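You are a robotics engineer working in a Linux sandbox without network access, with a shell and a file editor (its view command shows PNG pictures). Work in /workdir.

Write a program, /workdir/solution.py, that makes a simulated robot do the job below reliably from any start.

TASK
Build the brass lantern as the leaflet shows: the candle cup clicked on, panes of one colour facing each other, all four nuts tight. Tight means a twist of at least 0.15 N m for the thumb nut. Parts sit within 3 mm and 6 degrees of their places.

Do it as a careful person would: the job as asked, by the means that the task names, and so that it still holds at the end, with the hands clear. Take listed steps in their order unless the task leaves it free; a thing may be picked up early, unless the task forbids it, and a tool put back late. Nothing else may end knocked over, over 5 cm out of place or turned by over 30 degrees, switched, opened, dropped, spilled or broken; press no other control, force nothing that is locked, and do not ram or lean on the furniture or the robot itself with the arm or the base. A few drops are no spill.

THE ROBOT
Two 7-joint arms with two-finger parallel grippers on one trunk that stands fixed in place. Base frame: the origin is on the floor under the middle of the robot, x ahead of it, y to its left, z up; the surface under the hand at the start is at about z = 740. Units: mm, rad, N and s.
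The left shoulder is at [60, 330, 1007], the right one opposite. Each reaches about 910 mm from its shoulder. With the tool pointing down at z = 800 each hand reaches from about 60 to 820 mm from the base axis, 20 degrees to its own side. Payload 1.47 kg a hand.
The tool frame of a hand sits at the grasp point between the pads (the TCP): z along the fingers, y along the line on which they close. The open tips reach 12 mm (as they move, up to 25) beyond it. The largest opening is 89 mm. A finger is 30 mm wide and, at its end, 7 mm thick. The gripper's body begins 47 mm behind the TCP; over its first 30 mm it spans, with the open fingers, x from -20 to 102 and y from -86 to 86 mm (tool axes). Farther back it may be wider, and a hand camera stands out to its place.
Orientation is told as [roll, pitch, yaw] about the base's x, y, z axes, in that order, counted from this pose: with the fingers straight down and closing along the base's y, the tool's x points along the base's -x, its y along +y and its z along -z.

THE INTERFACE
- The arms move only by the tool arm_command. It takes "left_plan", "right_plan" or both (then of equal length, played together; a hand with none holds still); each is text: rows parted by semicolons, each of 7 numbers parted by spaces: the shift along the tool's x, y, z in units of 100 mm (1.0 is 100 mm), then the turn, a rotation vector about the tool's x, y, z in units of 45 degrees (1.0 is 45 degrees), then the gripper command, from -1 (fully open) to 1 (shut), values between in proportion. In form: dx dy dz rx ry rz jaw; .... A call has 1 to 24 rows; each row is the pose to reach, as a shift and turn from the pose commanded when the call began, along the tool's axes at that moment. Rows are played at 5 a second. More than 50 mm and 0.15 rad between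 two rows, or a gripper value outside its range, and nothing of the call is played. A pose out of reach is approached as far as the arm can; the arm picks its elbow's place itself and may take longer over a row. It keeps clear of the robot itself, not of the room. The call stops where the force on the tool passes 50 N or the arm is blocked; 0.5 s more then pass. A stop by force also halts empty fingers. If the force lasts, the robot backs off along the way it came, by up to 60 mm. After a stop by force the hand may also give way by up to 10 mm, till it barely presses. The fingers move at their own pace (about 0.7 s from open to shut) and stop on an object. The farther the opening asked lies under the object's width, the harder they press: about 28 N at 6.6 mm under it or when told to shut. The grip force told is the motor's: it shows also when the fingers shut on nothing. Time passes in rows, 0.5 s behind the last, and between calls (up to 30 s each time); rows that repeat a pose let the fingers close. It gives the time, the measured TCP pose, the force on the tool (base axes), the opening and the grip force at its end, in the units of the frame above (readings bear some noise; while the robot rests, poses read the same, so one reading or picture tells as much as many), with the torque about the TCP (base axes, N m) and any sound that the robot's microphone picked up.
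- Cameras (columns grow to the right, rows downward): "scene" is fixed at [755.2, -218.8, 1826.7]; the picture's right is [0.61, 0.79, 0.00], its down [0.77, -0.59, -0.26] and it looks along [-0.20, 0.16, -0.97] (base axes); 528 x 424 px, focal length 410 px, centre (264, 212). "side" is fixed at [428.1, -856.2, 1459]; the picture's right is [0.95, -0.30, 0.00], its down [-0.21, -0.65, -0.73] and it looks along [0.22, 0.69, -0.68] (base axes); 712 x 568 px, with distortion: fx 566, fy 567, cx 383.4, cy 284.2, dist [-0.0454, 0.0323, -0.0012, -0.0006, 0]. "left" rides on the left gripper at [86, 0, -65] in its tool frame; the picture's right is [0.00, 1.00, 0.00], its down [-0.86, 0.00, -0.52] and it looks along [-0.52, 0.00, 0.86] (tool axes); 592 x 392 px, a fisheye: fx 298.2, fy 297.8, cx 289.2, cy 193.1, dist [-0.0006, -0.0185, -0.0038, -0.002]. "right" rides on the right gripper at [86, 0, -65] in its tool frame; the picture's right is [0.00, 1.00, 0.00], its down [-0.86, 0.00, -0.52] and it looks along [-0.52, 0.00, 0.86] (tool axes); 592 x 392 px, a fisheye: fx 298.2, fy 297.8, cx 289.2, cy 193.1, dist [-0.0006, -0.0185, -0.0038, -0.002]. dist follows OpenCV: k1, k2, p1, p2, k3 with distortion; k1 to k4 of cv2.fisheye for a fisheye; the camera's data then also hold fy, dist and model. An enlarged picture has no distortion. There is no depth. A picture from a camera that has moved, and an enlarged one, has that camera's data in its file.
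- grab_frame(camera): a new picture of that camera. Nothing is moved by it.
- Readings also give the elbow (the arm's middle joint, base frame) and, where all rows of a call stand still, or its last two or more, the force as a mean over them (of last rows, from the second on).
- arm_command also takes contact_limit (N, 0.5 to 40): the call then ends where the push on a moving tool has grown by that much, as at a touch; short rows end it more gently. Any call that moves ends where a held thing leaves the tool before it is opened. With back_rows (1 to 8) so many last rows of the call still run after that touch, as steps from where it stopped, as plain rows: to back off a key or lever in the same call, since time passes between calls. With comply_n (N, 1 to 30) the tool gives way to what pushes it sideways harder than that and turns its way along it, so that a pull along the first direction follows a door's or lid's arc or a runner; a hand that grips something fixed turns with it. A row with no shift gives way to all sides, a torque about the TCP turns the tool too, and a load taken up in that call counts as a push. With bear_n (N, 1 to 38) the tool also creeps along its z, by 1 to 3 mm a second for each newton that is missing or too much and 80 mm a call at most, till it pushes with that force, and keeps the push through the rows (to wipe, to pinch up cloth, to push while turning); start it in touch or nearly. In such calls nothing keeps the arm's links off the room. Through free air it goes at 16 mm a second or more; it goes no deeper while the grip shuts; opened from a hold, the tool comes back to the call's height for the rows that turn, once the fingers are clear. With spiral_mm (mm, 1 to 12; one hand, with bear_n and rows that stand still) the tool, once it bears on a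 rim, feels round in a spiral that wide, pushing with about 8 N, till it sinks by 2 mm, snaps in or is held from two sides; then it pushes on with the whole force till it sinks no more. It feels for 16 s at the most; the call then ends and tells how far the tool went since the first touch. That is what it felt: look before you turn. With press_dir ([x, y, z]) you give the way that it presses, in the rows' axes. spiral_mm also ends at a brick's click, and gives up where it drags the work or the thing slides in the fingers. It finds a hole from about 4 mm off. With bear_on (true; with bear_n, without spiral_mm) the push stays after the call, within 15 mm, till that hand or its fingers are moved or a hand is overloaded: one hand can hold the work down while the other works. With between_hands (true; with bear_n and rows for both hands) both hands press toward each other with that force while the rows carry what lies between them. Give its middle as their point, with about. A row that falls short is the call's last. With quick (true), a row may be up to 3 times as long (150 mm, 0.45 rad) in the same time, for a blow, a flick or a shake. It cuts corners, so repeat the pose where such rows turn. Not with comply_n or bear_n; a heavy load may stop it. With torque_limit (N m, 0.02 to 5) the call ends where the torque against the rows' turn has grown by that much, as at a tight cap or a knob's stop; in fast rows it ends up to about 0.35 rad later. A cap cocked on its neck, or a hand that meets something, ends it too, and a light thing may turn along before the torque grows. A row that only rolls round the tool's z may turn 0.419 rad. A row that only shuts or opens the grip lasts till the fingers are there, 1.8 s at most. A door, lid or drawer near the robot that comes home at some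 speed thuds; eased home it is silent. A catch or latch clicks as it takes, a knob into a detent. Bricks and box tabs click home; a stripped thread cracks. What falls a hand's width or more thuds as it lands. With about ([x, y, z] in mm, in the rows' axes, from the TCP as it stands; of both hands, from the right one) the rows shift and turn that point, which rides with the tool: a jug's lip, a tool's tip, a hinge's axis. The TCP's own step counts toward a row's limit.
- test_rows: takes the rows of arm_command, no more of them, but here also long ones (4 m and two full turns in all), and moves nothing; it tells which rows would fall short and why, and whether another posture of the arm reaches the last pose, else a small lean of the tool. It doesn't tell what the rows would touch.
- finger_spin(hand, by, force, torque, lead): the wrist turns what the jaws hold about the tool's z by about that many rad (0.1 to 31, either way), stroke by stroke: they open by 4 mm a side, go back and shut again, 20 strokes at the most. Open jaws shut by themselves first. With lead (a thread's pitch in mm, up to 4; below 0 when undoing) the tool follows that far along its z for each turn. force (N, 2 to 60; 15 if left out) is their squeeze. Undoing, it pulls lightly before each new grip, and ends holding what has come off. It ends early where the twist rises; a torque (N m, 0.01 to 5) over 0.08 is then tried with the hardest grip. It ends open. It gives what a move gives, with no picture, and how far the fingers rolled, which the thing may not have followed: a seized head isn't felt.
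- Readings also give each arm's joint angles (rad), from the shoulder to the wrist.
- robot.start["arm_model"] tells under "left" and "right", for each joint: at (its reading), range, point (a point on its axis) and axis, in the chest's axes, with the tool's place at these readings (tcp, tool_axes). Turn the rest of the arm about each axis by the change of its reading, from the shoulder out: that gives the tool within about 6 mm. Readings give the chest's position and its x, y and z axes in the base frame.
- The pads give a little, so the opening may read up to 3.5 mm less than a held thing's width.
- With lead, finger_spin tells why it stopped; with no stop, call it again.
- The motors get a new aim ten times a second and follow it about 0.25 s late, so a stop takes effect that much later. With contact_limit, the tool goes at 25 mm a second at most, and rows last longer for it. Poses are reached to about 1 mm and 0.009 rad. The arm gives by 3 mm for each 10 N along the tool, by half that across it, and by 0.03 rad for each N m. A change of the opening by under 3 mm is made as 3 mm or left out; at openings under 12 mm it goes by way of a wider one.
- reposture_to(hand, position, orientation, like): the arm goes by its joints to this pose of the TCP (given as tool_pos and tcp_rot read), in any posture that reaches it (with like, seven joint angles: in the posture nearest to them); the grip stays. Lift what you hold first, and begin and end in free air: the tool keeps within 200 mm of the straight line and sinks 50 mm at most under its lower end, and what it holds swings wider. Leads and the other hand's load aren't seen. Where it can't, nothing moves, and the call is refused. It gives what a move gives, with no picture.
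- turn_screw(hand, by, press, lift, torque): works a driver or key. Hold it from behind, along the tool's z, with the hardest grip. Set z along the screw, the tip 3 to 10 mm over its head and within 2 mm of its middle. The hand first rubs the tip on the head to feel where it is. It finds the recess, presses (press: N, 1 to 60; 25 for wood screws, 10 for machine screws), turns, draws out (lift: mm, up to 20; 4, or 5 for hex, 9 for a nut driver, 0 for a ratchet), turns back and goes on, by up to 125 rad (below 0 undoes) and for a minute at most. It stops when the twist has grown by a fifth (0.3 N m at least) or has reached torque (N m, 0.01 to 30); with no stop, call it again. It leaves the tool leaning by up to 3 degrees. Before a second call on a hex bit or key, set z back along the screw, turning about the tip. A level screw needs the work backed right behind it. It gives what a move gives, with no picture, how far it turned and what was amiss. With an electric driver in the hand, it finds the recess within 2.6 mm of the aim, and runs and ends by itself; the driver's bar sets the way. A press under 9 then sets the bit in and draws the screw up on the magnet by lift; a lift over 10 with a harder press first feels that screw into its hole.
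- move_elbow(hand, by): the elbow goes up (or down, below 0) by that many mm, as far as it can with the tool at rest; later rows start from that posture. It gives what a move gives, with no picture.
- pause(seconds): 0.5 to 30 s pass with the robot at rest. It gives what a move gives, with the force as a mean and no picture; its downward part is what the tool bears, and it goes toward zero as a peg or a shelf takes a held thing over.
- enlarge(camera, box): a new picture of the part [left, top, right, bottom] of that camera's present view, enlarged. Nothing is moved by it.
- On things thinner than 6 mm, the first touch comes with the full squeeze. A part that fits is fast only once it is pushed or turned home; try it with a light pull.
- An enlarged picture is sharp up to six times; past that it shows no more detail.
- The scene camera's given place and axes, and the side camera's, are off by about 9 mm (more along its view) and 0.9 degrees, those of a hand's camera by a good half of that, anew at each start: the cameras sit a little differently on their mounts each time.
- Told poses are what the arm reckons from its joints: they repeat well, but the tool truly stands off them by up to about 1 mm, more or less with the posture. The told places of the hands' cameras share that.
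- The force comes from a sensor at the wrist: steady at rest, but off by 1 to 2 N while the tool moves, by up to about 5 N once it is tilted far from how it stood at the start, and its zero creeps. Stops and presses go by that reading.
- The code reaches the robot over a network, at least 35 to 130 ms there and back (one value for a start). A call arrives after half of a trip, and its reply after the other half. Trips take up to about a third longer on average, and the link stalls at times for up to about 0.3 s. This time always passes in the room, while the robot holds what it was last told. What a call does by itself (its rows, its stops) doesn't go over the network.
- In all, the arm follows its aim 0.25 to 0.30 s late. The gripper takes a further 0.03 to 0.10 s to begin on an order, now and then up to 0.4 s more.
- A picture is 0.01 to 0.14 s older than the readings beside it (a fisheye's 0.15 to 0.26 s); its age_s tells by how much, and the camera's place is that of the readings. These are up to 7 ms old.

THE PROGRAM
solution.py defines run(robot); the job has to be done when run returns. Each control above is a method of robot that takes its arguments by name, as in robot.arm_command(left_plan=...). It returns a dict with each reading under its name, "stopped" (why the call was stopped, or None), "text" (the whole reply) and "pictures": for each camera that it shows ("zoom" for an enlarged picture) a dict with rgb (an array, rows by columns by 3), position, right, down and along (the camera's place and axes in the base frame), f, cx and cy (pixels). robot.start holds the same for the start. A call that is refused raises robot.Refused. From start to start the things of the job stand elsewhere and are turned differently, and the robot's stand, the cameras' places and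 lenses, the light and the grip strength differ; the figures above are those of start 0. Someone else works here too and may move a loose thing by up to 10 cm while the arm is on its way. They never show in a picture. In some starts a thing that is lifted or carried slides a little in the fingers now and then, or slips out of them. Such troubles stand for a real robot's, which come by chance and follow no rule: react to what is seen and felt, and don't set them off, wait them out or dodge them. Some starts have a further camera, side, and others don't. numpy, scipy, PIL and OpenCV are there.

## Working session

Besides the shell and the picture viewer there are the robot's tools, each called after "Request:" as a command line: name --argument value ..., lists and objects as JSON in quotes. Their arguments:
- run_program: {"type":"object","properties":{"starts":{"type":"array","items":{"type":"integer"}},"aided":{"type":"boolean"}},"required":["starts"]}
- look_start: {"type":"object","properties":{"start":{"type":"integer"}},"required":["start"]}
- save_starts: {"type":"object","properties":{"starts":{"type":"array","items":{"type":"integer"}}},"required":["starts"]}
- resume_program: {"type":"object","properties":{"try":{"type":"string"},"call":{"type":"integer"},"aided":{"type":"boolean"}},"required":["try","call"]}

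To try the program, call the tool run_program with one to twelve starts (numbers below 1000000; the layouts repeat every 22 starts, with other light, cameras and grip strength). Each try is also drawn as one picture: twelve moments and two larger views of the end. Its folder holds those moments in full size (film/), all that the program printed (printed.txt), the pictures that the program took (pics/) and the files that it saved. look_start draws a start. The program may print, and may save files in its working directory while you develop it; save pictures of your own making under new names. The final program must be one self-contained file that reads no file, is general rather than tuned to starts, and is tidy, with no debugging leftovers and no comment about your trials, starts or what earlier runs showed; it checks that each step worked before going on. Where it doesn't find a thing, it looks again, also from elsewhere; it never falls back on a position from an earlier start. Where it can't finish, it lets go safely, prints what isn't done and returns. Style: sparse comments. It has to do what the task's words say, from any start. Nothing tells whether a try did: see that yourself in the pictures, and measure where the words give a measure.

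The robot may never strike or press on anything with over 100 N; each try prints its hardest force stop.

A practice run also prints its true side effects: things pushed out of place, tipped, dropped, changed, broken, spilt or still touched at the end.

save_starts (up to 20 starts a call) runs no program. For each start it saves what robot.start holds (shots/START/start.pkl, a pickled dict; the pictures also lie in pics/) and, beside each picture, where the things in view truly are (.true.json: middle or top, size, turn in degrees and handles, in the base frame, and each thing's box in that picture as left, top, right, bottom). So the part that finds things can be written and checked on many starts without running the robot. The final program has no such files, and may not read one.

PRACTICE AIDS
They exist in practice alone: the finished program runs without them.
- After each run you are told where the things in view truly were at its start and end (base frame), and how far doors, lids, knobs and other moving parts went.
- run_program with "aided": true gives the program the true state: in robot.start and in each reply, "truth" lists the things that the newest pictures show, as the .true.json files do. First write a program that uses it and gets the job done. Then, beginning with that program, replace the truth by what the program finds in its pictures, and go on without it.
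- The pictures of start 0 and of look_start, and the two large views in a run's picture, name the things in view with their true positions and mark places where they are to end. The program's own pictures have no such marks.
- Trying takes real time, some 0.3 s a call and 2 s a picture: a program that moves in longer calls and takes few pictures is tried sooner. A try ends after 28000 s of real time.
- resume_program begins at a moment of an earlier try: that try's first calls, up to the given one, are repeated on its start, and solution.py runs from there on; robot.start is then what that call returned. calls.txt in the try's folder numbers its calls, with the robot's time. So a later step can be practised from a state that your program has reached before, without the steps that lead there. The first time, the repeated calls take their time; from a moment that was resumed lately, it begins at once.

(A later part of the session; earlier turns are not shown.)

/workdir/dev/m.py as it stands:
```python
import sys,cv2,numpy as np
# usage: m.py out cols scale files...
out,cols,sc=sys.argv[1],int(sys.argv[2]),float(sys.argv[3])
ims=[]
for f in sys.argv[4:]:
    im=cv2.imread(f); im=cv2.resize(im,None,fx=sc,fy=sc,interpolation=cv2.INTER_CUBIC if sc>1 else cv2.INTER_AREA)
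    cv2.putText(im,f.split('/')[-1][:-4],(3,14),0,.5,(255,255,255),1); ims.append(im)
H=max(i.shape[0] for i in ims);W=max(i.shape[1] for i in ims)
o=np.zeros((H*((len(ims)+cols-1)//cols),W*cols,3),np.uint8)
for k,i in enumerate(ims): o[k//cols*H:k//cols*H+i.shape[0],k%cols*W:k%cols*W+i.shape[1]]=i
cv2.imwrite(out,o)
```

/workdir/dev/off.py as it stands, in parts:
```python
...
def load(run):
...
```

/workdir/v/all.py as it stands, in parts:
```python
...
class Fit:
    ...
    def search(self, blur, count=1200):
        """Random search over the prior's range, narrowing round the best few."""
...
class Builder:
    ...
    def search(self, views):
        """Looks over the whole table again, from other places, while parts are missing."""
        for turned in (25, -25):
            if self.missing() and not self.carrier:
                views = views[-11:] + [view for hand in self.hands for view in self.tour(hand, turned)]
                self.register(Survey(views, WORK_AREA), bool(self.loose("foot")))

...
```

View /workdir/v/a.png

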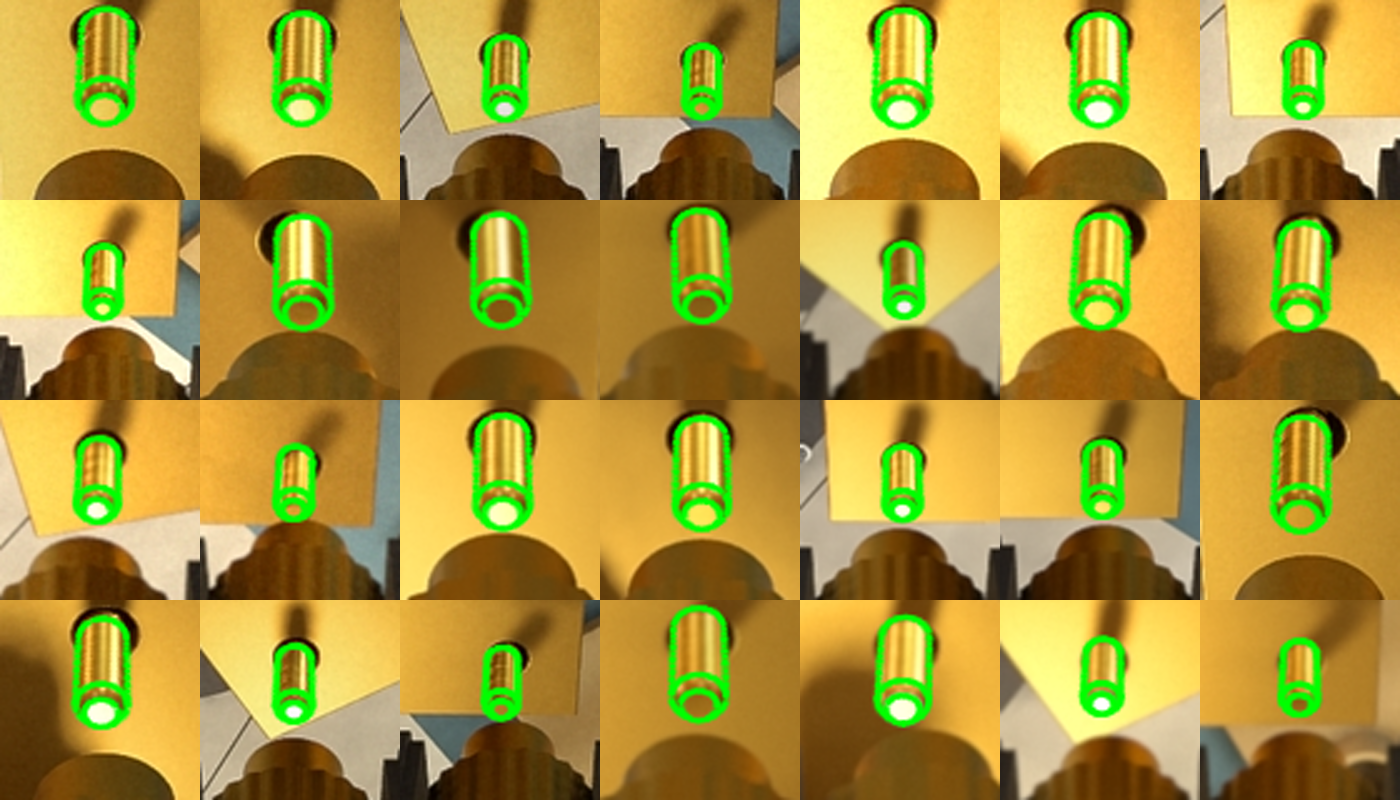

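```bash
cd /workdir; f=runs/019_start39/log.txt; a=$(grep -n "MISHAP 329" $f | cut -d: -f1); b=$(grep -n "STEP 14 " $f | cut -d: -f1); sed -n "$((a-8)),${b}p" $f | grep -v "^  #\|=== saved\|plan.*None\|P board\|P rack\|P nut\|P roof\|P foot\|lantern \[\|missing \[\]\|register post\|rack score\|load score\|RELERR\|!! \(take\|set_aside\) the pane \(can't\|slipped\)" | grep -v "P pane [a-z]*  \[[0-9., ]*78[45]" | cut -c1-190
```

```text
  feel -> -0.15078825326380865 1.9s
  take -> ('left', '[0.0, -0.0, 72.6] R[180.0, 0.0, 0.0]') 9.4s
MISHAP 329 try 1 the pane slipped out of the fingers
    P pane blue  [555.5, 165.5, 747.3] 1.07 tilt 83 truth d[1.5, 0.5, 0.3] yaw 164.0 tilt 97 z[740.0, 754.0]
  plan left pane [692.4, 373.8, 785.3] ('cost 0.15', '[-1.1, 0.0, 72.5] R[179.8, 0.0, 7.9]', 33, 'pick', [107.08, 0.85, 1.54, 0.11], [0.06, 0.08, -0.99], 'place', [142.48, 0.85, -0.0, 0.0], 
  sight pane [694.1, 374.6, 748.7] R[-2.2, -2.0, 86.7] scores [0.67] truth d[1.4, -0.3, -0.4] yaw -93.0 tilt 3 z[749.0, 822.0]
  feel -> 0.0620211787780373 1.9s
  take -> ('left', '[-5.2, -0.0, 72.4] R[179.8, 0.0, 7.9]') 10.0s
MISHAP 347 try 2 the pane slipped out of the fingers
    P pane blue  [555.8, 165.9, 746.7] 1.07 tilt 84 truth d[1.8, 0.9, -0.3] yaw 164.0 tilt 97 z[740.0, 754.0]
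    P pane orange propped [627.7, 278.2, 764.6] 1.01 tilt 90 truth d[1.7, -0.8, 0.6] yaw -115.0 tilt 90 z[762.0, 765.0]
  plan left pane [627.7, 278.2, 764.6] ('cost 5.52', '[-6.2, -24.1, 36.0] R[-82.4, 42.9, -42.9]', 88, 'pick', [39.25, 1.66, -2.41, 0.71], [-0.35, -0.73, -0.58], 'place', [44.33, 1.68, 0.05, 
  plan left pane [627.7, 278.2, 764.6] ('cost 5.53', '[15.8, 24.1, 36.0] R[82.4, 42.9, 42.9]', 88, 'pick', [51.98, 1.6, -2.42, 0.72], [-0.35, -0.73, -0.58], 'place', [45.31, 1.64, 0.05, 0.03
  plan right pane [627.7, 278.2, 764.6] ('cost 5.46', '[20.0, -24.9, 36.0] R[33.8, -107.3, -107.3]', 88, 'pick', [31.17, 0.43, 0.69, 0.48], [0.25, 0.53, -0.81], 'place', [46.79, 0.91, 1.25, 
  plan right pane [627.7, 278.2, 764.6] ('cost 5.36', '[20.0, 24.9, 36.0] R[-33.8, -107.3, 107.3]', 88, 'pick', [31.17, 0.43, 0.69, 0.48], [0.25, 0.53, -0.81], 'place', [46.79, 0.91, 1.25, 1
  sight pane [658.5, 262.1, 761.9] R[54.9, -87.4, -87.0] scores [0.81] truth d[-0.1, -1.6, -2.0] yaw -115.0 tilt 90 z[762.0, 765.0]
  feel -> 0.8695654154089818 2.2s
  feel -> 1.1278430018750076 0.9s
  take -> ('right', '[3.9, 36.1, 28.2] R[33.9, 107.3, -107.2]') 15.3s
  feel -> 16.869326893215067 1.7s
  !! set_aside the pane met something on its way down
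MISHAP 372 try 3 the pane met something on its way down
  plan right pane [556.9, 261.9, 826.6] ('cost 3.99', '[19.1, 21.3, 36.2] R[-33.2, -107.8, 108.2]', 88, 'pick', [48.4, 0.94, 1.27, 1.23], [0.83, -0.05, -0.56], 'place', [46.75, 0.92, 1.23, 1
  take -> ('right', '[4.1, 36.2, 28.2] R[33.2, 107.8, -108.2]') 0.0s
  feel -> 4.167010371190654 2.7s
  set_aside -> None 9.1s
  plan left pane [555.3, 260.6, 793.6] ('cost 4.51', '[10.9, 0.0, 66.3] R[155.9, 0.0, -90.0]', 33, 'pick', [180.71, 1.01, 2.29, 0.59], [0.03, 0.5, -0.87], 'place', [121.57, 1.51, 0.64, 0.84]
  plan left pane [555.3, 260.6, 793.6] ('cost 4.47', '[14.1, -0.0, 62.7] R[-0.0, -130.0, -0.0]', 33, 'pick', [194.94, 1.04, 0.81, 0.81], [-0.03, -0.64, -0.77], 'place', [184.76, 1.18, -2.42,
  plan right pane [555.3, 260.6, 793.6] ('cost 5.11', '[18.7, 0.0, 66.6] R[163.1, 0.0, -76.1]', 33, 'pick', [77.22, 0.55, 1.45, 0.99], [0.03, 0.64, -0.77], 'place', [37.34, 0.67, -1.55, 1.15
  sight pane [553.7, 225.5, 793.3] R[-70.8, -68.1, -71.4] scores [0.64] truth d[1.3, 0.5, 0.5] yaw -140.0 tilt 90 z[749.0, 837.0]
  feel -> -0.4976845385000888 1.8s
  take -> ('left', '[-39.0, -0.0, 51.2] R[0.0, 130.0, 0.0]') 19.3s
  feel -> 4.874818123346382 3.2s
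  set_aside -> None 38.8s
  plan left pane [555.4, 263.7, 785.7] ('cost 0.21', '[-2.2, 0.0, 72.4] R[0.0, 170.0, -0.0]', 33, 'pick', [215.17, 0.78, -1.25, 0.25], [0.01, 0.17, -0.98], 'place', [71.82, 1.3, 0.0, 0.0], [
  plan right pane [555.4, 263.7, 785.7] ('cost 0.67', '[-4.3, 0.0, 71.8] R[177.3, 0.0, 31.3]', 33, 'pick', [17.41, 0.93, 0.84, 0.27], [0.02, 0.34, -0.94], 'place', [84.17, 0.95, -1.41, 0.41]
  sight pane [556.0, 263.5, 749.0] R[-2.6, -2.3, 86.8] scores [0.64] truth d[1.0, 1.7, -0.1] yaw 87.0 tilt 177 z[749.0, 822.0]
  feel -> -0.10536015143522971 2.1s
  take -> ('left', '[10.4, 0.0, 71.7] R[-0.0, -170.0, 0.0]') 7.8s
  feel -> -0.3794286120606574 2.7s
  thread -> None 5.3s
  feel -> -0.6591044359550895 5.5s
  feel -> 5.240895564044294 2.6s
  lower -> None 8.1s
  confirm pane [0.7] best 0.70 [0.1, -0.2, 0.2] R[-0.0, -0.2, 0.2] n [85, 109] truth d[0.7, 0.6, 1.1] yaw 154.0 tilt 180 z[800.0, 872.0]
STEP 12 fit_next ()
  plan right pane [555.8, 165.9, 746.7] ('cost 5.61', '[6.2, 24.1, 36.0] R[-49.0, -94.2, 94.2]', 80, 'pick', [87.79, 0.89, -2.23, 1.31], [0.79, -0.17, -0.59], 'place', [31.32, 0.87, 1.65, 0.
  plan right pane [555.8, 165.9, 746.7] ('cost 5.61', '[6.2, -24.1, 36.0] R[49.0, -94.2, -94.2]', 80, 'pick', [87.79, 0.89, -2.23, 1.31], [0.79, -0.17, -0.59], 'place', [31.32, 0.87, 1.65, 0
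  sight pane [544.0, 130.3, 741.7] R[17.6, 111.5, 125.6] scores [0.83] truth d[0.1, -0.4, -1.2] yaw 164.0 tilt 97 z[740.0, 754.0]
  plan left pane [758.3, 370.5, 785.3] ('cost 0.39', '[-1.1, 0.0, 72.5] R[0.0, 175.0, -0.0]', 33, 'pick', [40.68, 1.05, -1.61, 0.1], [0.06, 0.08, -0.99], 'place', [162.57, 0.94, -1.38, 0.11]
  sight pane [760.2, 371.3, 748.8] R[-2.3, -2.3, 86.7] scores [0.74] truth d[1.3, 0.4, -0.2] yaw -93.0 tilt 3 z[749.0, 822.0]
  feel -> -0.07517082647202679 1.7s
  take -> ('left', '[5.2, 0.0, 72.4] R[-0.0, -175.0, 0.0]') 14.4s
MISHAP 431 try 1 the pane slipped out of the fingers
    P pane blue  [555.5, 165.8, 746.2] 1.07 tilt 84 truth d[1.5, 0.8, -0.8] yaw 164.0 tilt 97 z[740.0, 754.0]
    P pane blue propped [645.3, 269.1, 764.3] 1.14 tilt 90 truth d[1.3, 0.1, 0.3] yaw -101.0 tilt 90 z[762.0, 765.0]
  plan left pane [645.3, 269.1, 764.3] ('cost 5.18', '[6.2, -24.1, 36.0] R[49.0, -94.2, -94.2]', 88, 'pick', [67.99, 1.45, -2.34, 0.86], [-0.16, -0.81, -0.57], 'place', [44.32, 1.68, 0.05, 0
  plan left pane [645.3, 269.1, 764.3] ('cost 5.06', '[6.2, 24.1, 36.0] R[-49.0, -94.2, 94.2]', 88, 'pick', [67.99, 1.45, -2.34, 0.86], [-0.16, -0.81, -0.57], 'place', [44.32, 1.68, 0.05, 0.
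  plan right pane [645.3, 269.1, 764.3] ('cost 5.69', '[-20.0, -24.9, 36.0] R[-86.9, 27.4, -27.4]', 88, 'pick', [5.53, 0.75, 0.98, 0.55], [0.11, 0.56, -0.82], 'place', [46.39, 0.92, 1.25, 1.
  plan right pane [645.3, 269.1, 764.3] ('cost 5.59', '[-20.0, 24.9, 36.0] R[86.9, 27.4, 27.4]', 88, 'pick', [5.53, 0.75, 0.98, 0.55], [0.11, 0.56, -0.82], 'place', [46.39, 0.92, 1.25, 1.23]
  sight pane [609.6, 277.0, 763.1] R[74.3, 60.7, 61.6] scores [0.9] truth d[1.0, 1.1, -0.7] yaw -101.0 tilt 90 z[762.0, 765.0]
  feel -> 0.12604647521552925 1.7s
  feel -> 3.7721900137952526 1.2s
  take -> ('left', '[-11.9, 35.7, 18.5] R[49.0, 94.0, -94.4]') 17.5s
  feel -> 4.329320107431092 3.2s
  set_aside -> None 35.8s
  plan left pane [555.4, 262.3, 793.5] ('cost 1.70', '[11.9, -0.0, 74.2] R[-0.0, -140.0, -0.0]', 33, 'pick', [175.62, 1.21, 0.7, 0.89], [-0.04, -0.76, -0.64], 'place', [153.57, 1.16, -2.15, 
  sight pane [553.3, 227.0, 793.9] R[-71.7, -68.1, -71.6] scores [0.74] truth d[0.3, 1.0, 0.7] yaw 34.0 tilt 90 z[749.0, 837.0]
  feel -> 0.17891239776415974 2.1s
  take -> ('left', '[-38.6, -0.0, 64.5] R[0.0, 140.0, 0.0]') 10.9s
  feel -> -0.42946207146937815 2.8s
  thread -> None 5.6s
  feel -> -0.18422873200335885 5.5s
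  feel -> 5.115771267996138 2.1s
  lower -> None 7.6s
  confirm pane [0.71] best 0.71 [-0.0, 0.1, 1.0] R[0.4, 0.1, -0.1] n [109, 79] truth d[0.8, 1.0, 1.0] yaw -116.0 tilt 180 z[800.0, 872.0]
STEP 13 fit_next ()
  plan right pane [555.5, 165.8, 746.2] ('cost 5.63', '[6.2, 24.1, 36.0] R[-49.0, -94.2, 94.2]', 80, 'pick', [87.6, 0.89, -2.23, 1.31], [0.79, -0.17, -0.59], 'place', [32.06, 0.87, 1.65, 0.7
  plan right pane [555.5, 165.8, 746.2] ('cost 5.63', '[6.2, -24.1, 36.0] R[49.0, -94.2, -94.2]', 80, 'pick', [87.6, 0.89, -2.23, 1.31], [0.79, -0.17, -0.59], 'place', [32.06, 0.87, 1.65, 0.
  sight pane [563.9, 198.7, 750.1] R[-16.3, -125.1, 111.1] scores [0.82] truth d[-0.2, -0.6, -1.1] yaw 164.0 tilt 97 z[740.0, 754.0]
  feel -> -0.6558633129842536 2.6s
  !! shove the pane had to be pushed free
MISHAP 493 try 1 the pane had to be pushed free
    P pane blue  [672.1, 143.5, 743.0] 0.81 tilt 90 truth d[1.1, 0.5, 1.0] yaw 177.0 tilt 90 z[740.0, 743.0]
  plan left pane [672.1, 143.5, 743.0] ('cost 1.52', '[37.0, 19.5, 36.0] R[90.0, 0.0, 0.0]', 88, 'pick', [50.94, 0.98, 0.23, 0.0], [0.01, -0.0, -1.0], 'place', [64.91, 0.94, 1.65, 0.0], [0.0
  plan left pane [672.1, 143.5, 743.0] ('cost 1.54', '[37.0, -19.5, 36.0] R[-90.0, -0.0, -0.0]', 88, 'pick', [50.94, 0.98, 0.23, 0.0], [0.01, -0.0, -1.0], 'place', [54.79, 0.97, -1.38, 0.0],
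  sight pane [674.2, 179.7, 743.0] R[90.0, -3.3, -2.0] scores [0.73] truth d[1.1, 0.8, 0.9] yaw 177.0 tilt 90 z[740.0, 743.0]
  feel -> -0.4842167900465294 1.9s
  feel -> 11.01068606096635 0.8s
  !! take the fingers missed the pane
  !! set_aside the fingers missed the pane
MISHAP 511 try 2 the fingers missed the pane
    P pane blue  [671.6, 149.6, 742.5] 0.81 tilt 90 truth d[0.6, 0.6, 0.5] yaw 177.0 tilt 90 z[740.0, 743.0]
  feel -> 1.8416439266161742 2.0s
  !! shove the pane had to be pushed free
MISHAP 524 try 3 the pane had to be pushed free
    P pane blue  [656.8, 145.9, 742.5] 0.82 tilt 90 truth d[0.8, -0.1, 0.5] yaw -180.0 tilt 90 z[740.0, 743.0]
  feel -> 1.3416096283127403 2.3s
  !! shove the pane had to be pushed free
MISHAP 539 try 4 the pane had to be pushed free
    P pane blue  [671.7, 140.9, 742.6] 0.81 tilt 90 truth d[1.7, 0.9, 0.6] yaw 177.0 tilt 90 z[740.0, 743.0]
  plan right pane [671.7, 140.9, 742.6] ('cost 6.98', '[-14.1, 23.6, 36.0] R[-20.5, 116.4, -116.4]', 80, 'pick', [22.28, 0.84, 2.18, 0.33], [0.34, -0.01, -0.94], 'place', [46.13, 1.06, -2.14
  plan right pane [671.7, 140.9, 742.6] ('cost 6.91', '[-14.1, -23.6, 36.0] R[20.5, 116.4, 116.4]', 80, 'pick', [22.28, 0.84, 2.18, 0.33], [0.34, -0.01, -0.94], 'place', [46.13, 1.06, -2.14,
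  sight pane [667.2, 103.9, 741.3] R[-90.1, 1.8, -3.1] scores [0.71] truth d[-0.9, -0.2, -0.8] yaw 177.0 tilt 90 z[740.0, 743.0]
  feel -> 36.920514523366286 1.9s
  !! take the fingers met something beside the pane
  !! set_aside the fingers met something beside the pane
MISHAP 556 try 5 the fingers met something beside the pane
    P pane blue  [671.6, 140.8, 742.8] 0.84 tilt 90 truth d[1.6, 0.8, 0.8] yaw 177.0 tilt 90 z[740.0, 743.0]
  plan right pane [671.6, 140.8, 742.8] ('cost 6.85', '[-14.1, 23.6, 36.0] R[-20.5, 116.4, -116.4]', 80, 'pick', [22.19, 0.84, 2.17, 0.34], [0.35, -0.02, -0.94], 'place', [46.16, 1.06, -2.14
  plan right pane [671.6, 140.8, 742.8] ('cost 7.23', '[-14.1, -23.6, 36.0] R[20.5, 116.4, 116.4]', 80, 'pick', [22.19, 0.84, 2.17, 0.34], [0.35, -0.02, -0.94], 'place', [46.16, 1.06, -2.14,
  sight pane [670.6, 175.5, 741.2] R[89.8, -3.0, -1.7] scores [0.74] truth d[-1.3, -0.4, -0.7] yaw 177.0 tilt 90 z[740.0, 743.0]
  feel -> 31.557036599197893 3.0s
  !! take the fingers met something beside the pane
  !! set_aside the fingers met something beside the pane
MISHAP 576 try 6 the fingers met something beside the pane
    P pane blue  [671.9, 140.8, 742.6] 0.81 tilt 90 truth d[1.9, 0.8, 0.6] yaw 177.0 tilt 90 z[740.0, 743.0]
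  plan right pane [671.9, 140.8, 742.6] ('cost 7.27', '[-7.9, 23.6, 36.0] R[89.0, -15.7, -15.7]', 80, 'pick', [6.75, 0.94, 2.23, 0.3], [0.35, -0.02, -0.94], 'place', [42.38, 1.06, -2.16, 1.5
  plan right pane [671.9, 140.8, 742.6] ('cost 6.94', '[14.1, -23.6, 36.0] R[-89.0, -15.7, 15.7]', 80, 'pick', [21.95, 0.84, 2.17, 0.34], [0.35, -0.02, -0.94], 'place', [46.34, 1.06, -2.14, 
  sight pane [671.1, 175.7, 741.2] R[-4.2, -126.0, 126.3] scores [0.71] truth d[-0.8, -0.2, -0.7] yaw 177.0 tilt 90 z[740.0, 743.0]
  feel -> 33.82809717504128 1.8s
  !! take the fingers met something beside the pane
  !! set_aside the fingers met something beside the pane
MISHAP 598 try 7 the fingers met something beside the pane
    P pane blue  [671.7, 140.8, 742.9] 0.80 tilt 90 truth d[1.7, 0.8, 0.9] yaw 177.0 tilt 90 z[740.0, 743.0]
  plan right pane [671.7, 140.8, 742.9] ('cost 7.39', '[14.1, 23.6, 36.0] R[89.0, -15.7, -15.7]', 80, 'pick', [21.66, 0.85, 2.17, 0.34], [0.35, -0.02, -0.94], 'place', [46.12, 1.06, -2.14, 1
  plan right pane [671.7, 140.8, 742.9] ('cost 7.28', '[14.1, -23.6, 36.0] R[-89.0, -15.7, 15.7]', 80, 'pick', [21.66, 0.85, 2.17, 0.34], [0.35, -0.02, -0.94], 'place', [46.12, 1.06, -2.14, 
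  sight pane [670.8, 176.1, 741.2] R[-4.4, -125.8, 126.5] scores [0.72] truth d[-1.2, 0.1, -0.7] yaw 177.0 tilt 90 z[740.0, 743.0]
  feel -> -1.4607472801317523 3.7s
  feel -> 3.2244098073877914 1.3s
  take -> ('right', '[-6.5, 36.7, 23.1] R[89.1, 15.6, -16.0]') 24.1s
  feel -> 2.9691225947499236 2.0s
  set_aside -> None 42.8s
  plan left pane [555.1, 260.9, 791.7] ('cost 1.59', '[11.9, -0.0, 74.2] R[-0.0, -140.0, -0.0]', 33, 'pick', [177.7, 1.2, 0.7, 0.9], [-0.03, -0.77, -0.64], 'place', [60.53, 1.3, -2.0, 0.72],
  sight pane [553.4, 226.4, 792.3] R[-71.1, -67.6, -71.8] scores [0.77] truth d[0.3, 0.4, -0.4] yaw -154.0 tilt 90 z[749.0, 837.0]
  feel -> 0.10787655771761326 1.8s
  take -> ('left', '[-38.6, -0.0, 64.5] R[0.0, 140.0, 0.0]') 16.1s
  feel -> 0.21429885714143157 2.7s
  thread -> None 5.7s
  feel -> -0.2596997806778019 5.8s
  feel -> 5.1403002193216 2.6s
  lower -> None 8.5s
  confirm pane [0.7] best 0.70 [-0.0, -0.8, -2.2] R[-0.0, 0.0, 0.2] n [80, 77] truth d[0.2, 0.9, -1.1] yaw 64.0 tilt 0 z[800.0, 872.0]
STEP 14 fit_next ()
```

```bash
cd /workdir; f=runs/019_start39/log.txt; grep "^  #\(55[2-6]\|57[2-6]\|59[4-8]\|61[0-9]\|62[0-2]\|50[5-9]\|51[01]\) " $f | cut -c1-250; grep -n "555\b" runs/019_start39/calls.txt | cut -c1-400 | head -3
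```

```text
  #505 1051s/1120 l arm_c n2  -> [708.5, 142.1, 803.3] F[-0.2, 0.7, -0.7] T[-0.11, -0.04, 0.0] op88.7/0.0 q[0.1, 0.9, 0.3, 1.2, -0.2, 1.1, 0.3]  e[0.3, 0.5, 0.3][-0.17, -0.04, 0.17]
  #506 1054s/1122 l arm_c n8 {'contact_limit': 4} -> [709.0, 141.3, 762.5] F[-0.4, 0.8, -0.8] T[-0.12, -0.06, 0.0] op88.7/0.0 q[0.1, 1.0, 0.3, 1.2, -0.3, 1.0, 0.4]  e[0.3, -0.3, -0.5][-0.17, -0.09, 0.06]
  #507 1055s/1123 l arm_c n5 {'contact_limit': 3} -> [708.7, 141.3, 761.5] F[-0.4, 0.6, -0.1] T[-0.09, -0.03, 0.01] op88.7/0.2 q[0.1, 1.0, 0.3, 1.2, -0.3, 1.0, 0.4] ['stopped in row 3'] e[-0.2, -0.3, 11.0][-0.06, -0.1, 0.17]
  #508 1056s/1124 l arm_c n2  -> [708.6, 141.5, 767.3] F[-0.4, 0.7, -0.7] T[-0.11, -0.07, 0.0] op88.7/0.0 q[0.1, 1.0, 0.3, 1.2, -0.3, 1.0, 0.4]  e[-0.0, 0.2, 0.1][-0.11, 0.01, -0.12]
  #509 1057s/1126 l arm_c n1  -> [708.9, 141.6, 767.8] F[-0.2, 0.8, 1.3] T[-0.12, -0.04, -0.01] op0.0/22.0 q[0.1, 1.0, 0.3, 1.2, -0.3, 1.0, 0.4]  e[0.3, 0.1, 0.5][0.0, -0.0, 0.06]
  #510 1059s/1127 l arm_c n1  -> [708.1, 141.6, 767.0] F[-0.2, 1.0, -0.8] T[-0.15, -0.03, 0.01] op88.1/0.1 q[0.1, 1.0, 0.3, 1.2, -0.3, 1.0, 0.4]  e[-0.5, 0.1, -0.3][0.01, 0.23, -0.0]
  #511 1060s/1128 l arm_c n3  -> [708.2, 141.6, 818.3] F[-0.3, 0.7, -0.8] T[-0.1, -0.07, 0.0] op88.1/0.0 q[0.1, 0.9, 0.3, 1.2, -0.2, 1.1, 0.3]  e[0.3, 0.0, 0.3][-0.16, 0.02, 0.06]
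  #552 1174s/1230 r arm_c n23  -> [637.9, 142.1, 817.2] F[0.4, 0.0, 0.0] T[0.01, -0.02, 0.07] op80.4/0.1 q[0.5, 1.0, 0.4, 1.0, -0.7, 1.0, -2.0]  e[-0.8, -0.2, -0.6][-0.25, 0.13, 0.27]
  #554 1175s/1233 r arm_c n2  -> [639.9, 143.5, 805.2] F[2.1, 3.5, 2.7] T[-0.37, 0.22, 0.08] op80.4/0.1 q[0.5, 1.1, 0.4, 1.0, -0.8, 1.0, -2.0]  e[-0.7, 2.0, 3.2][-0.24, 0.13, -0.03]
  #555 1176s/1235 r arm_c n8 {'contact_limit': 4} -> [640.7, 143.1, 798.7] F[1.4, 2.9, -0.7] T[-0.14, 0.02, 0.04] op80.1/0.0 q[0.5, 1.1, 0.4, 1.0, -0.8, 0.9, -2.0] ['stopped in row 1'] e[-14.0, 2.5, 34.1][-0.15, -0.1, -0.1]
  #556 1177s/1236 r arm_c n2  -> [637.8, 140.3, 816.9] F[5.1, 4.5, -1.8] T[-0.13, 0.18, 0.29] op79.6/0.1 q[0.5, 1.0, 0.4, 1.1, -0.8, 0.9, -2.0]  e[2.6, -1.5, 0.9][0.02, -0.11, 0.36]
  #572 1230s/1281 r arm_c n16  -> [637.2, 142.6, 817.7] F[0.7, 0.6, -0.3] T[-0.02, 0.03, 0.04] op80.4/0.0 q[0.5, 1.0, 0.4, 1.0, -0.7, 1.0, -2.0]  e[-1.0, -0.1, -0.1][0.09, -0.1, -0.26]
  #574 1231s/1284 r arm_c n2  -> [638.7, 143.3, 803.7] F[0.8, 3.9, 1.5] T[-0.36, 0.08, -0.03] op80.4/0.1 q[0.5, 1.1, 0.4, 1.0, -0.8, 1.0, -2.0]  e[-1.4, 2.1, 1.7][-0.8, 0.1, 0.25]
  #575 1233s/1287 r arm_c n8 {'contact_limit': 4} -> [642.9, 141.9, 794.0] F[1.5, 1.8, -0.6] T[-0.14, 0.03, 0.08] op80.4/0.1 q[0.5, 1.1, 0.4, 1.0, -0.8, 0.9, -2.0] ['stopped in row 2'] e[-11.4, 1.5, 29.4][-0.16, -0.04, -0.3]
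  #576 1234s/1289 r arm_c n2  -> [635.7, 140.9, 815.3] F[5.8, 4.8, -1.7] T[-0.19, 0.25, 0.35] op79.6/0.0 q[0.5, 1.0, 0.4, 1.1, -0.8, 0.9, -2.0]  e[0.9, -0.6, -0.7][-0.15, 0.18, 0.79]
  #594 1290s/1338 r arm_c n16  -> [638.4, 141.7, 817.4] F[0.1, -0.1, -0.1] T[0.01, -0.03, 0.05] op80.4/0.2 q[0.5, 1.0, 0.4, 1.0, -0.7, 1.0, -2.0]  e[-0.1, -1.0, -0.2][-0.02, -0.13, -0.19]
  #596 1291s/1342 r arm_c n2  -> [639.5, 143.2, 803.8] F[2.1, 4.0, 0.9] T[-0.31, 0.17, 0.05] op80.1/0.0 q[0.5, 1.1, 0.4, 1.0, -0.7, 0.9, -2.0]  e[-1.1, 1.8, 1.8][-0.08, 0.29, 0.1]
  #597 1292s/1343 r arm_c n8 {'contact_limit': 4} -> [642.1, 141.7, 796.0] F[2.6, 2.6, -1.2] T[-0.1, 0.09, 0.16] op80.1/0.0 q[0.5, 1.1, 0.4, 1.0, -0.7, 0.9, -2.0] ['stopped in row 1'] e[-12.7, 1.1, 31.3][-0.5, 0.36, 0.05]
  #598 1293s/1345 r arm_c n2  -> [636.9, 140.9, 817.6] F[5.8, 4.7, -1.4] T[-0.19, 0.24, 0.36] op79.6/0.0 q[0.5, 1.0, 0.4, 1.1, -0.7, 0.9, -2.0]  e[1.7, -0.8, 1.6][0.23, 0.1, 0.34]
  #611 1334s/1383 l arm_c n19  -> [349.7, 439.6, 1020.8] F[-0.3, 0.7, -0.9] T[-0.11, -0.06, 0.0] op88.7/0.0 q[0.9, -1.0, -0.8, 2.4, -0.7, 1.6, 0.8]  e[-0.3, -0.4, 0.8][0.16, -0.05, 0.15]
  #612 1339s/1386 r arm_c n17  -> [447.5, -234.5, 951.6] F[0.2, -0.6, -0.5] T[0.09, 0.01, 0.03] op80.4/0.1 q[0.0, -0.3, 0.2, 2.4, 0.0, 0.9, -0.5]  e[-2.5, 1.3, -2.1][0.11, -0.05, -0.3]
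  #613 1343s/1389 r arm_c n17  -> [578.0, 23.9, 925.4] F[0.1, -0.9, -1.1] T[0.14, -0.05, 0.06] op80.4/0.2 q[0.3, 0.4, 0.4, 1.7, -0.5, 0.9, -1.4]  e[-1.1, 0.4, -1.6][-0.03, -0.42, -0.09]
  #614 1347s/1392 r arm_c n16  -> [637.8, 142.6, 816.8] F[0.3, -0.2, 0.1] T[-0.01, -0.01, 0.07] op80.4/0.1 q[0.5, 1.0, 0.4, 1.0, -0.7, 1.0, -2.0]  e[-0.7, -0.2, -1.2][-0.21, -0.33, -0.26]
  #616 1348s/1395 r arm_c n2  -> [638.8, 143.2, 802.9] F[1.7, 3.2, 1.1] T[-0.32, 0.09, 0.06] op80.4/0.0 q[0.5, 1.1, 0.4, 1.0, -0.7, 1.0, -2.0]  e[-1.4, 1.2, 0.8][-0.45, 0.2, -0.11]
  #617 1351s/1398 r arm_c n8 {'contact_limit': 4} -> [654.6, 140.7, 763.2] F[0.1, -0.3, -0.4] T[0.04, -0.02, 0.03] op80.4/0.0 q[0.6, 1.2, 0.4, 0.9, -0.8, 0.9, -2.0]  e[0.2, -0.3, -1.5][0.17, -0.12, -0.2]
  #618 1352s/1400 r arm_c n4 {'contact_limit': 3} -> [655.3, 141.2, 758.6] F[-0.1, -0.6, -0.4] T[0.07, -0.08, 0.06] op80.4/0.1 q[0.6, 1.2, 0.4, 0.9, -0.8, 0.9, -2.0] ['stopped in row 4'] e[-0.1, 0.3, 3.2][0.17, -0.12, -0.2]
  #619 1353s/1400 r arm_c n2  -> [654.3, 140.3, 760.5] F[0.0, -0.6, -0.7] T[0.08, -0.05, 0.04] op80.4/0.0 q[0.6, 1.2, 0.4, 0.9, -0.8, 0.9, -2.0]  e[-0.1, -1.0, -0.6][-0.0, -0.0, -0.0]
  #620 1355s/1402 r arm_c n1  -> [654.3, 140.3, 761.7] F[0.3, -0.8, 1.3] T[0.05, -0.02, 0.07] op72.4/27.5 q[0.6, 1.2, 0.4, 0.9, -0.8, 0.9, -2.0]  e[0.0, 0.0, 1.2][-0.06, -0.11, 0.04]
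  #621 1356s/1403 r arm_c n3  -> [654.1, 140.1, 795.1] F[-0.1, -0.5, -0.7] T[0.07, -0.05, 0.05] op72.4/27.3 q[0.5, 1.1, 0.4, 1.0, -0.7, 0.9, -2.0]  e[-0.2, -0.2, -0.4][-0.0, -0.06, -0.06]
  #622 1360s/1407 r arm_c n17  -> [616.5, 179.5, 842.5] F[-0.2, -0.7, -1.0] T[0.1, -0.1, 0.08] op72.4/27.8 q[0.8, 0.9, 0.1, 1.2, -0.8, 0.8, -0.7]  e[-0.7, -0.0, 0.8][0.15, -0.1, -0.0]
267:267 555.0 s arm_command
555:555 1176.0 s arm_command
```

View /workdir/runs/019_start39/film.png

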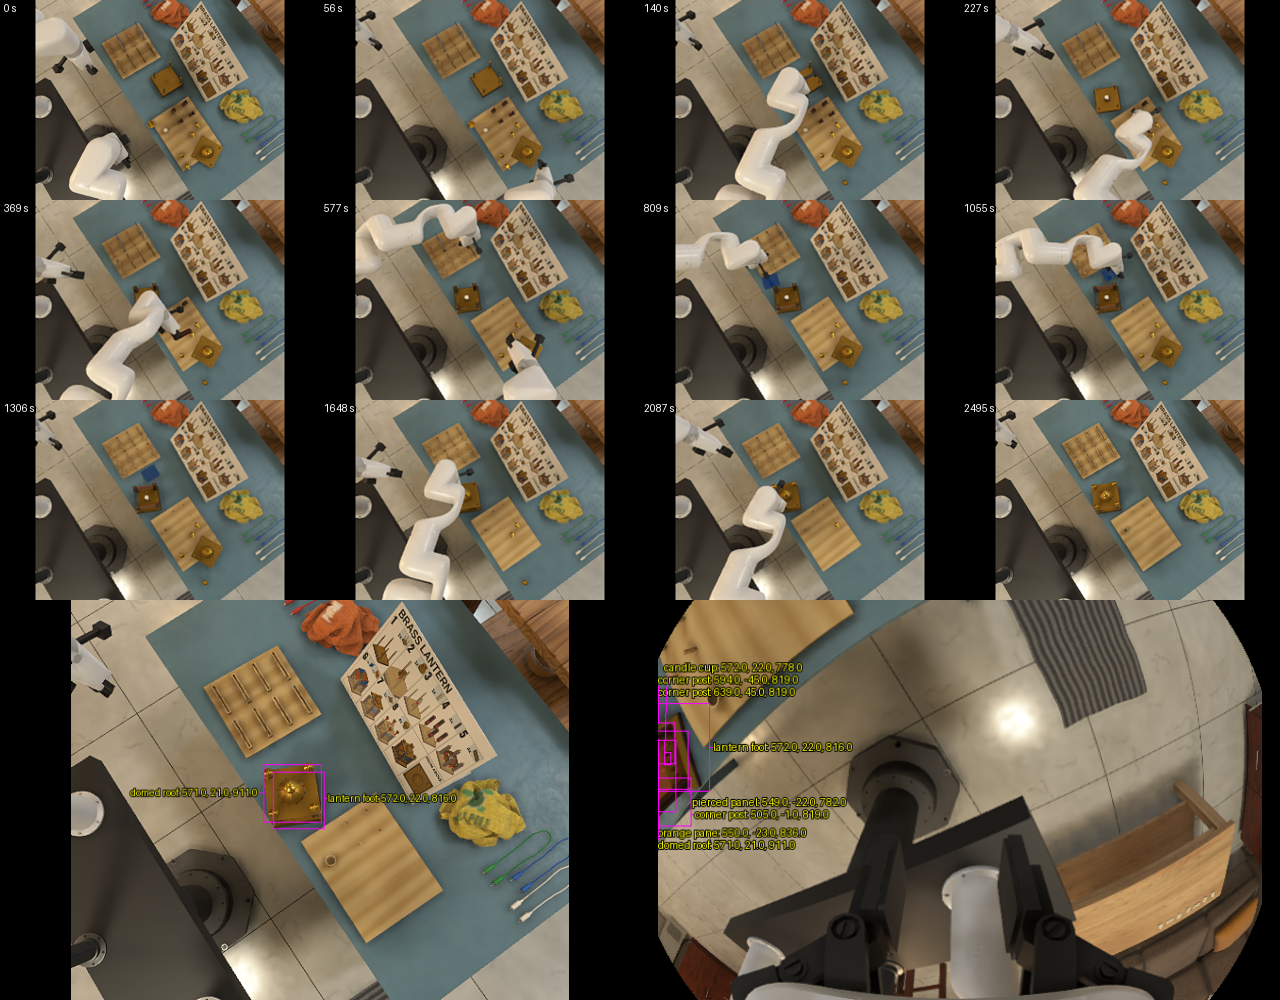

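```bash
cd /workdir; ls runs/019_start39 | grep -v "^d[0-9]\|^st_"; cat > dev/t28.py <<'E'
import glob,pickle,numpy as np,collections,re
H=collections.Counter()
for run in sorted(glob.glob('/workdir/runs/01[0-9]_*')):
    fs=sorted(glob.glob(run+'/st_fit*.pkl')+glob.glob(run+'/st_put*.pkl'),key=lambda f:int(re.findall(r'(\d+)\.pkl',f)[0]))
    out=[]
    for f in fs:
        try: tr=pickle.load(open(f,'rb'))['truth']
        except Exception as e: continue
        if not tr: continue
        foot=[t for t in tr if t['name']=='lantern foot']
        if not foot: continue
        foot=foot[0]; posts=[t for t in tr if t['name']=='corner post' and abs(t['centre'][2]-819)<2]
        posts.sort(key=lambda t:round((np.degrees(np.arctan2(*(np.array(t['centre'])-foot['centre'])[1::-1]))-foot['yaw'])%360//90))
        d=[int((t['yaw']-foot['yaw']+45)%90-45) for t in posts]
        if len(d)==4: out.append('%s:%s'%(re.findall(r'(\d+)\.pkl',f)[0],','.join(map(str,d)))); H.update(abs(v) for v in d)
    if out and '019' in run: print(run[-11:],' '.join(out))
print(sorted(H.items()))
E
python3 dev/t28.py; grep -h "slipped" runs/0*/printed.txt | awk '{print $5}' | sort | uniq -c
```

```text
calls.txt
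film
film.png
log.txt
pics
printed.txt
solution.py
views.txt
019_start22 6:1,1,0,1 7:0,1,0,1 8:0,1,0,1 9:0,1,1,1 10:0,1,0,1 11:0,-1,0,1 12:-1,-1,0,4 13:-1,-1,0,4 14:-1,-1,1,4 15:-1,-1,1,4 16:-1,-1,1,3 17:-1,-1,1,3 18:-1,-1,1,3 19:-1,-1,1,3
019_start23 6:0,0,0,0 7:0,1,0,0 8:0,0,-1,0 9:0,0,0,-2 10:0,0,0,-2 11:0,0,-1,-2 12:3,-3,-1,-2 13:2,-2,-1,-5 14:2,-2,-2,-2 15:2,-2,-2,-2 16:2,-3,-2,-2 17:2,-3,-2,-2 18:1,-3,-2,-2 19:2,-2,-2,-1
019_start24 6:0,0,0,0 7:1,0,0,0 8:1,0,0,0 9:1,0,0,0 10:1,0,0,-1 11:2,-1,0,-1 12:0,-1,0,0 13:0,-1,-2,0 14:0,0,-1,0 15:0,0,-1,0 16:0,0,-1,0 17:0,0,-1,0 18:0,0,-1,0 19:0,0,-1,0
019_start25 6:0,0,0,0 7:0,0,0,0 8:2,0,0,-2 9:-1,3,0,-2 9:-1,3,0,-2
019_start26 6:0,0,0,0 7:0,0,0,4 8:3,0,0,2 9:0,0,0,2 10:0,1,0,2 11:0,1,0,0 12:0,1,2,-1 13:0,0,-1,-1 14:3,0,-1,-1 15:3,0,-1,-1 16:3,0,-1,-1 17:2,-1,-1,-1 18:2,-1,-2,-1 19:2,-1,-2,-1
019_start35 6:0,0,0,0 7:0,0,0,0 8:-1,0,0,0 9:-1,0,0,0 10:-1,-1,0,0 11:-1,-1,0,0 12:-1,-1,0,-1 13:-1,-4,0,-1 14:0,0,0,-1 15:0,0,0,-1 16:0,0,0,-1 17:0,0,0,-1 18:0,0,0,-1 19:-1,0,0,-2
019_start36 6:0,0,0,0 7:0,-1,0,0 8:0,-1,0,-1 9:1,-1,0,-2 10:-1,-1,0,-2 11:-1,-1,0,0 12:-1,0,-2,0 13:0,0,-2,0 14:0,0,-1,-5 15:0,0,-1,-5 16:0,0,-2,-5 17:0,0,-1,-5 18:0,0,-1,-5 19:0,0,-2,-5
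019_start39 6:0,0,0,0 7:0,-1,0,0 8:0,0,-1,0 9:0,0,-1,0 10:0,0,-1,-1 11:0,0,0,-1 12:0,0,0,-1 13:0,0,0,-1 14:-5,2,-2,5 15:-5,2,-2,5 16:-4,2,-2,5 17:-5,1,-2,4 18:-5,2,-2,5 19:-5,1,-2,4
[(0, 565), (1, 365), (2, 138), (3, 52), (4, 13), (5, 31)]
      2 nut
      1 of
      4 pane
      5 panel
      2 post
```

```bash
cd /workdir; grep -h "sight candle\|confirm candle" runs/019_start23/log.txt | cut -c1-200; python3 dev/m.py v/a.png 5 0.5 runs/019_start23/d*_candle.jpg runs/019_start2[2456]/d*_candle.jpg runs/019_start3*/d*_candle.jpg | tail -1; grep -h "  sight " runs/019_*/log.txt | grep -v '!!' | python3 -c "
import sys,re,collections,numpy as np
d=collections.defaultdict(list)
for l in sys.stdin:
    m=re.search(r'sight (\w+) .*scores \[([-\d., ]+)\]',l); d[m[1]].append(max(eval(m[2].join('[]'))))
for k,v in d.items(): print(k,len(v),np.percentile(v,[0,5,20,50]).round(2))
"
```

```text
  sight candle [596.7, -90.4, 751.4] R[88.1, -24.4, -24.2] scores [0.68] truth d[-0.8, -0.1, 1.2] yaw -31.0 tilt 90 z[736.0, 765.0]
  sight candle [627.0, -599.2, 741.2] R[-0.4, -0.5, 150.2] scores [0.72] truth d[-0.2, 0.6, 1.2] yaw -176.0 tilt 180 z[740.0, 800.0]
  confirm candle [0.76] best 0.76 [0.2, -0.2, 1.1] R[0.0, -0.1, -0.0] n [106, 130] truth d[-1.3, -0.5, 1.1] yaw -178.0 tilt 180 z[776.0, 836.0]
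cup 12 [0.34 0.42 0.57 0.65]
candle 9 [0.61 0.64 0.68 0.74]
post 35 [0.59 0.6  0.65 0.71]
panel 51 [-0.01  0.2   0.69  0.75]
pane 42 [0.57 0.6  0.64 0.71]
roof 7 [0.74 0.75 0.78 0.8 ]
nut 82 [0.34 0.54 0.59 0.67]
```

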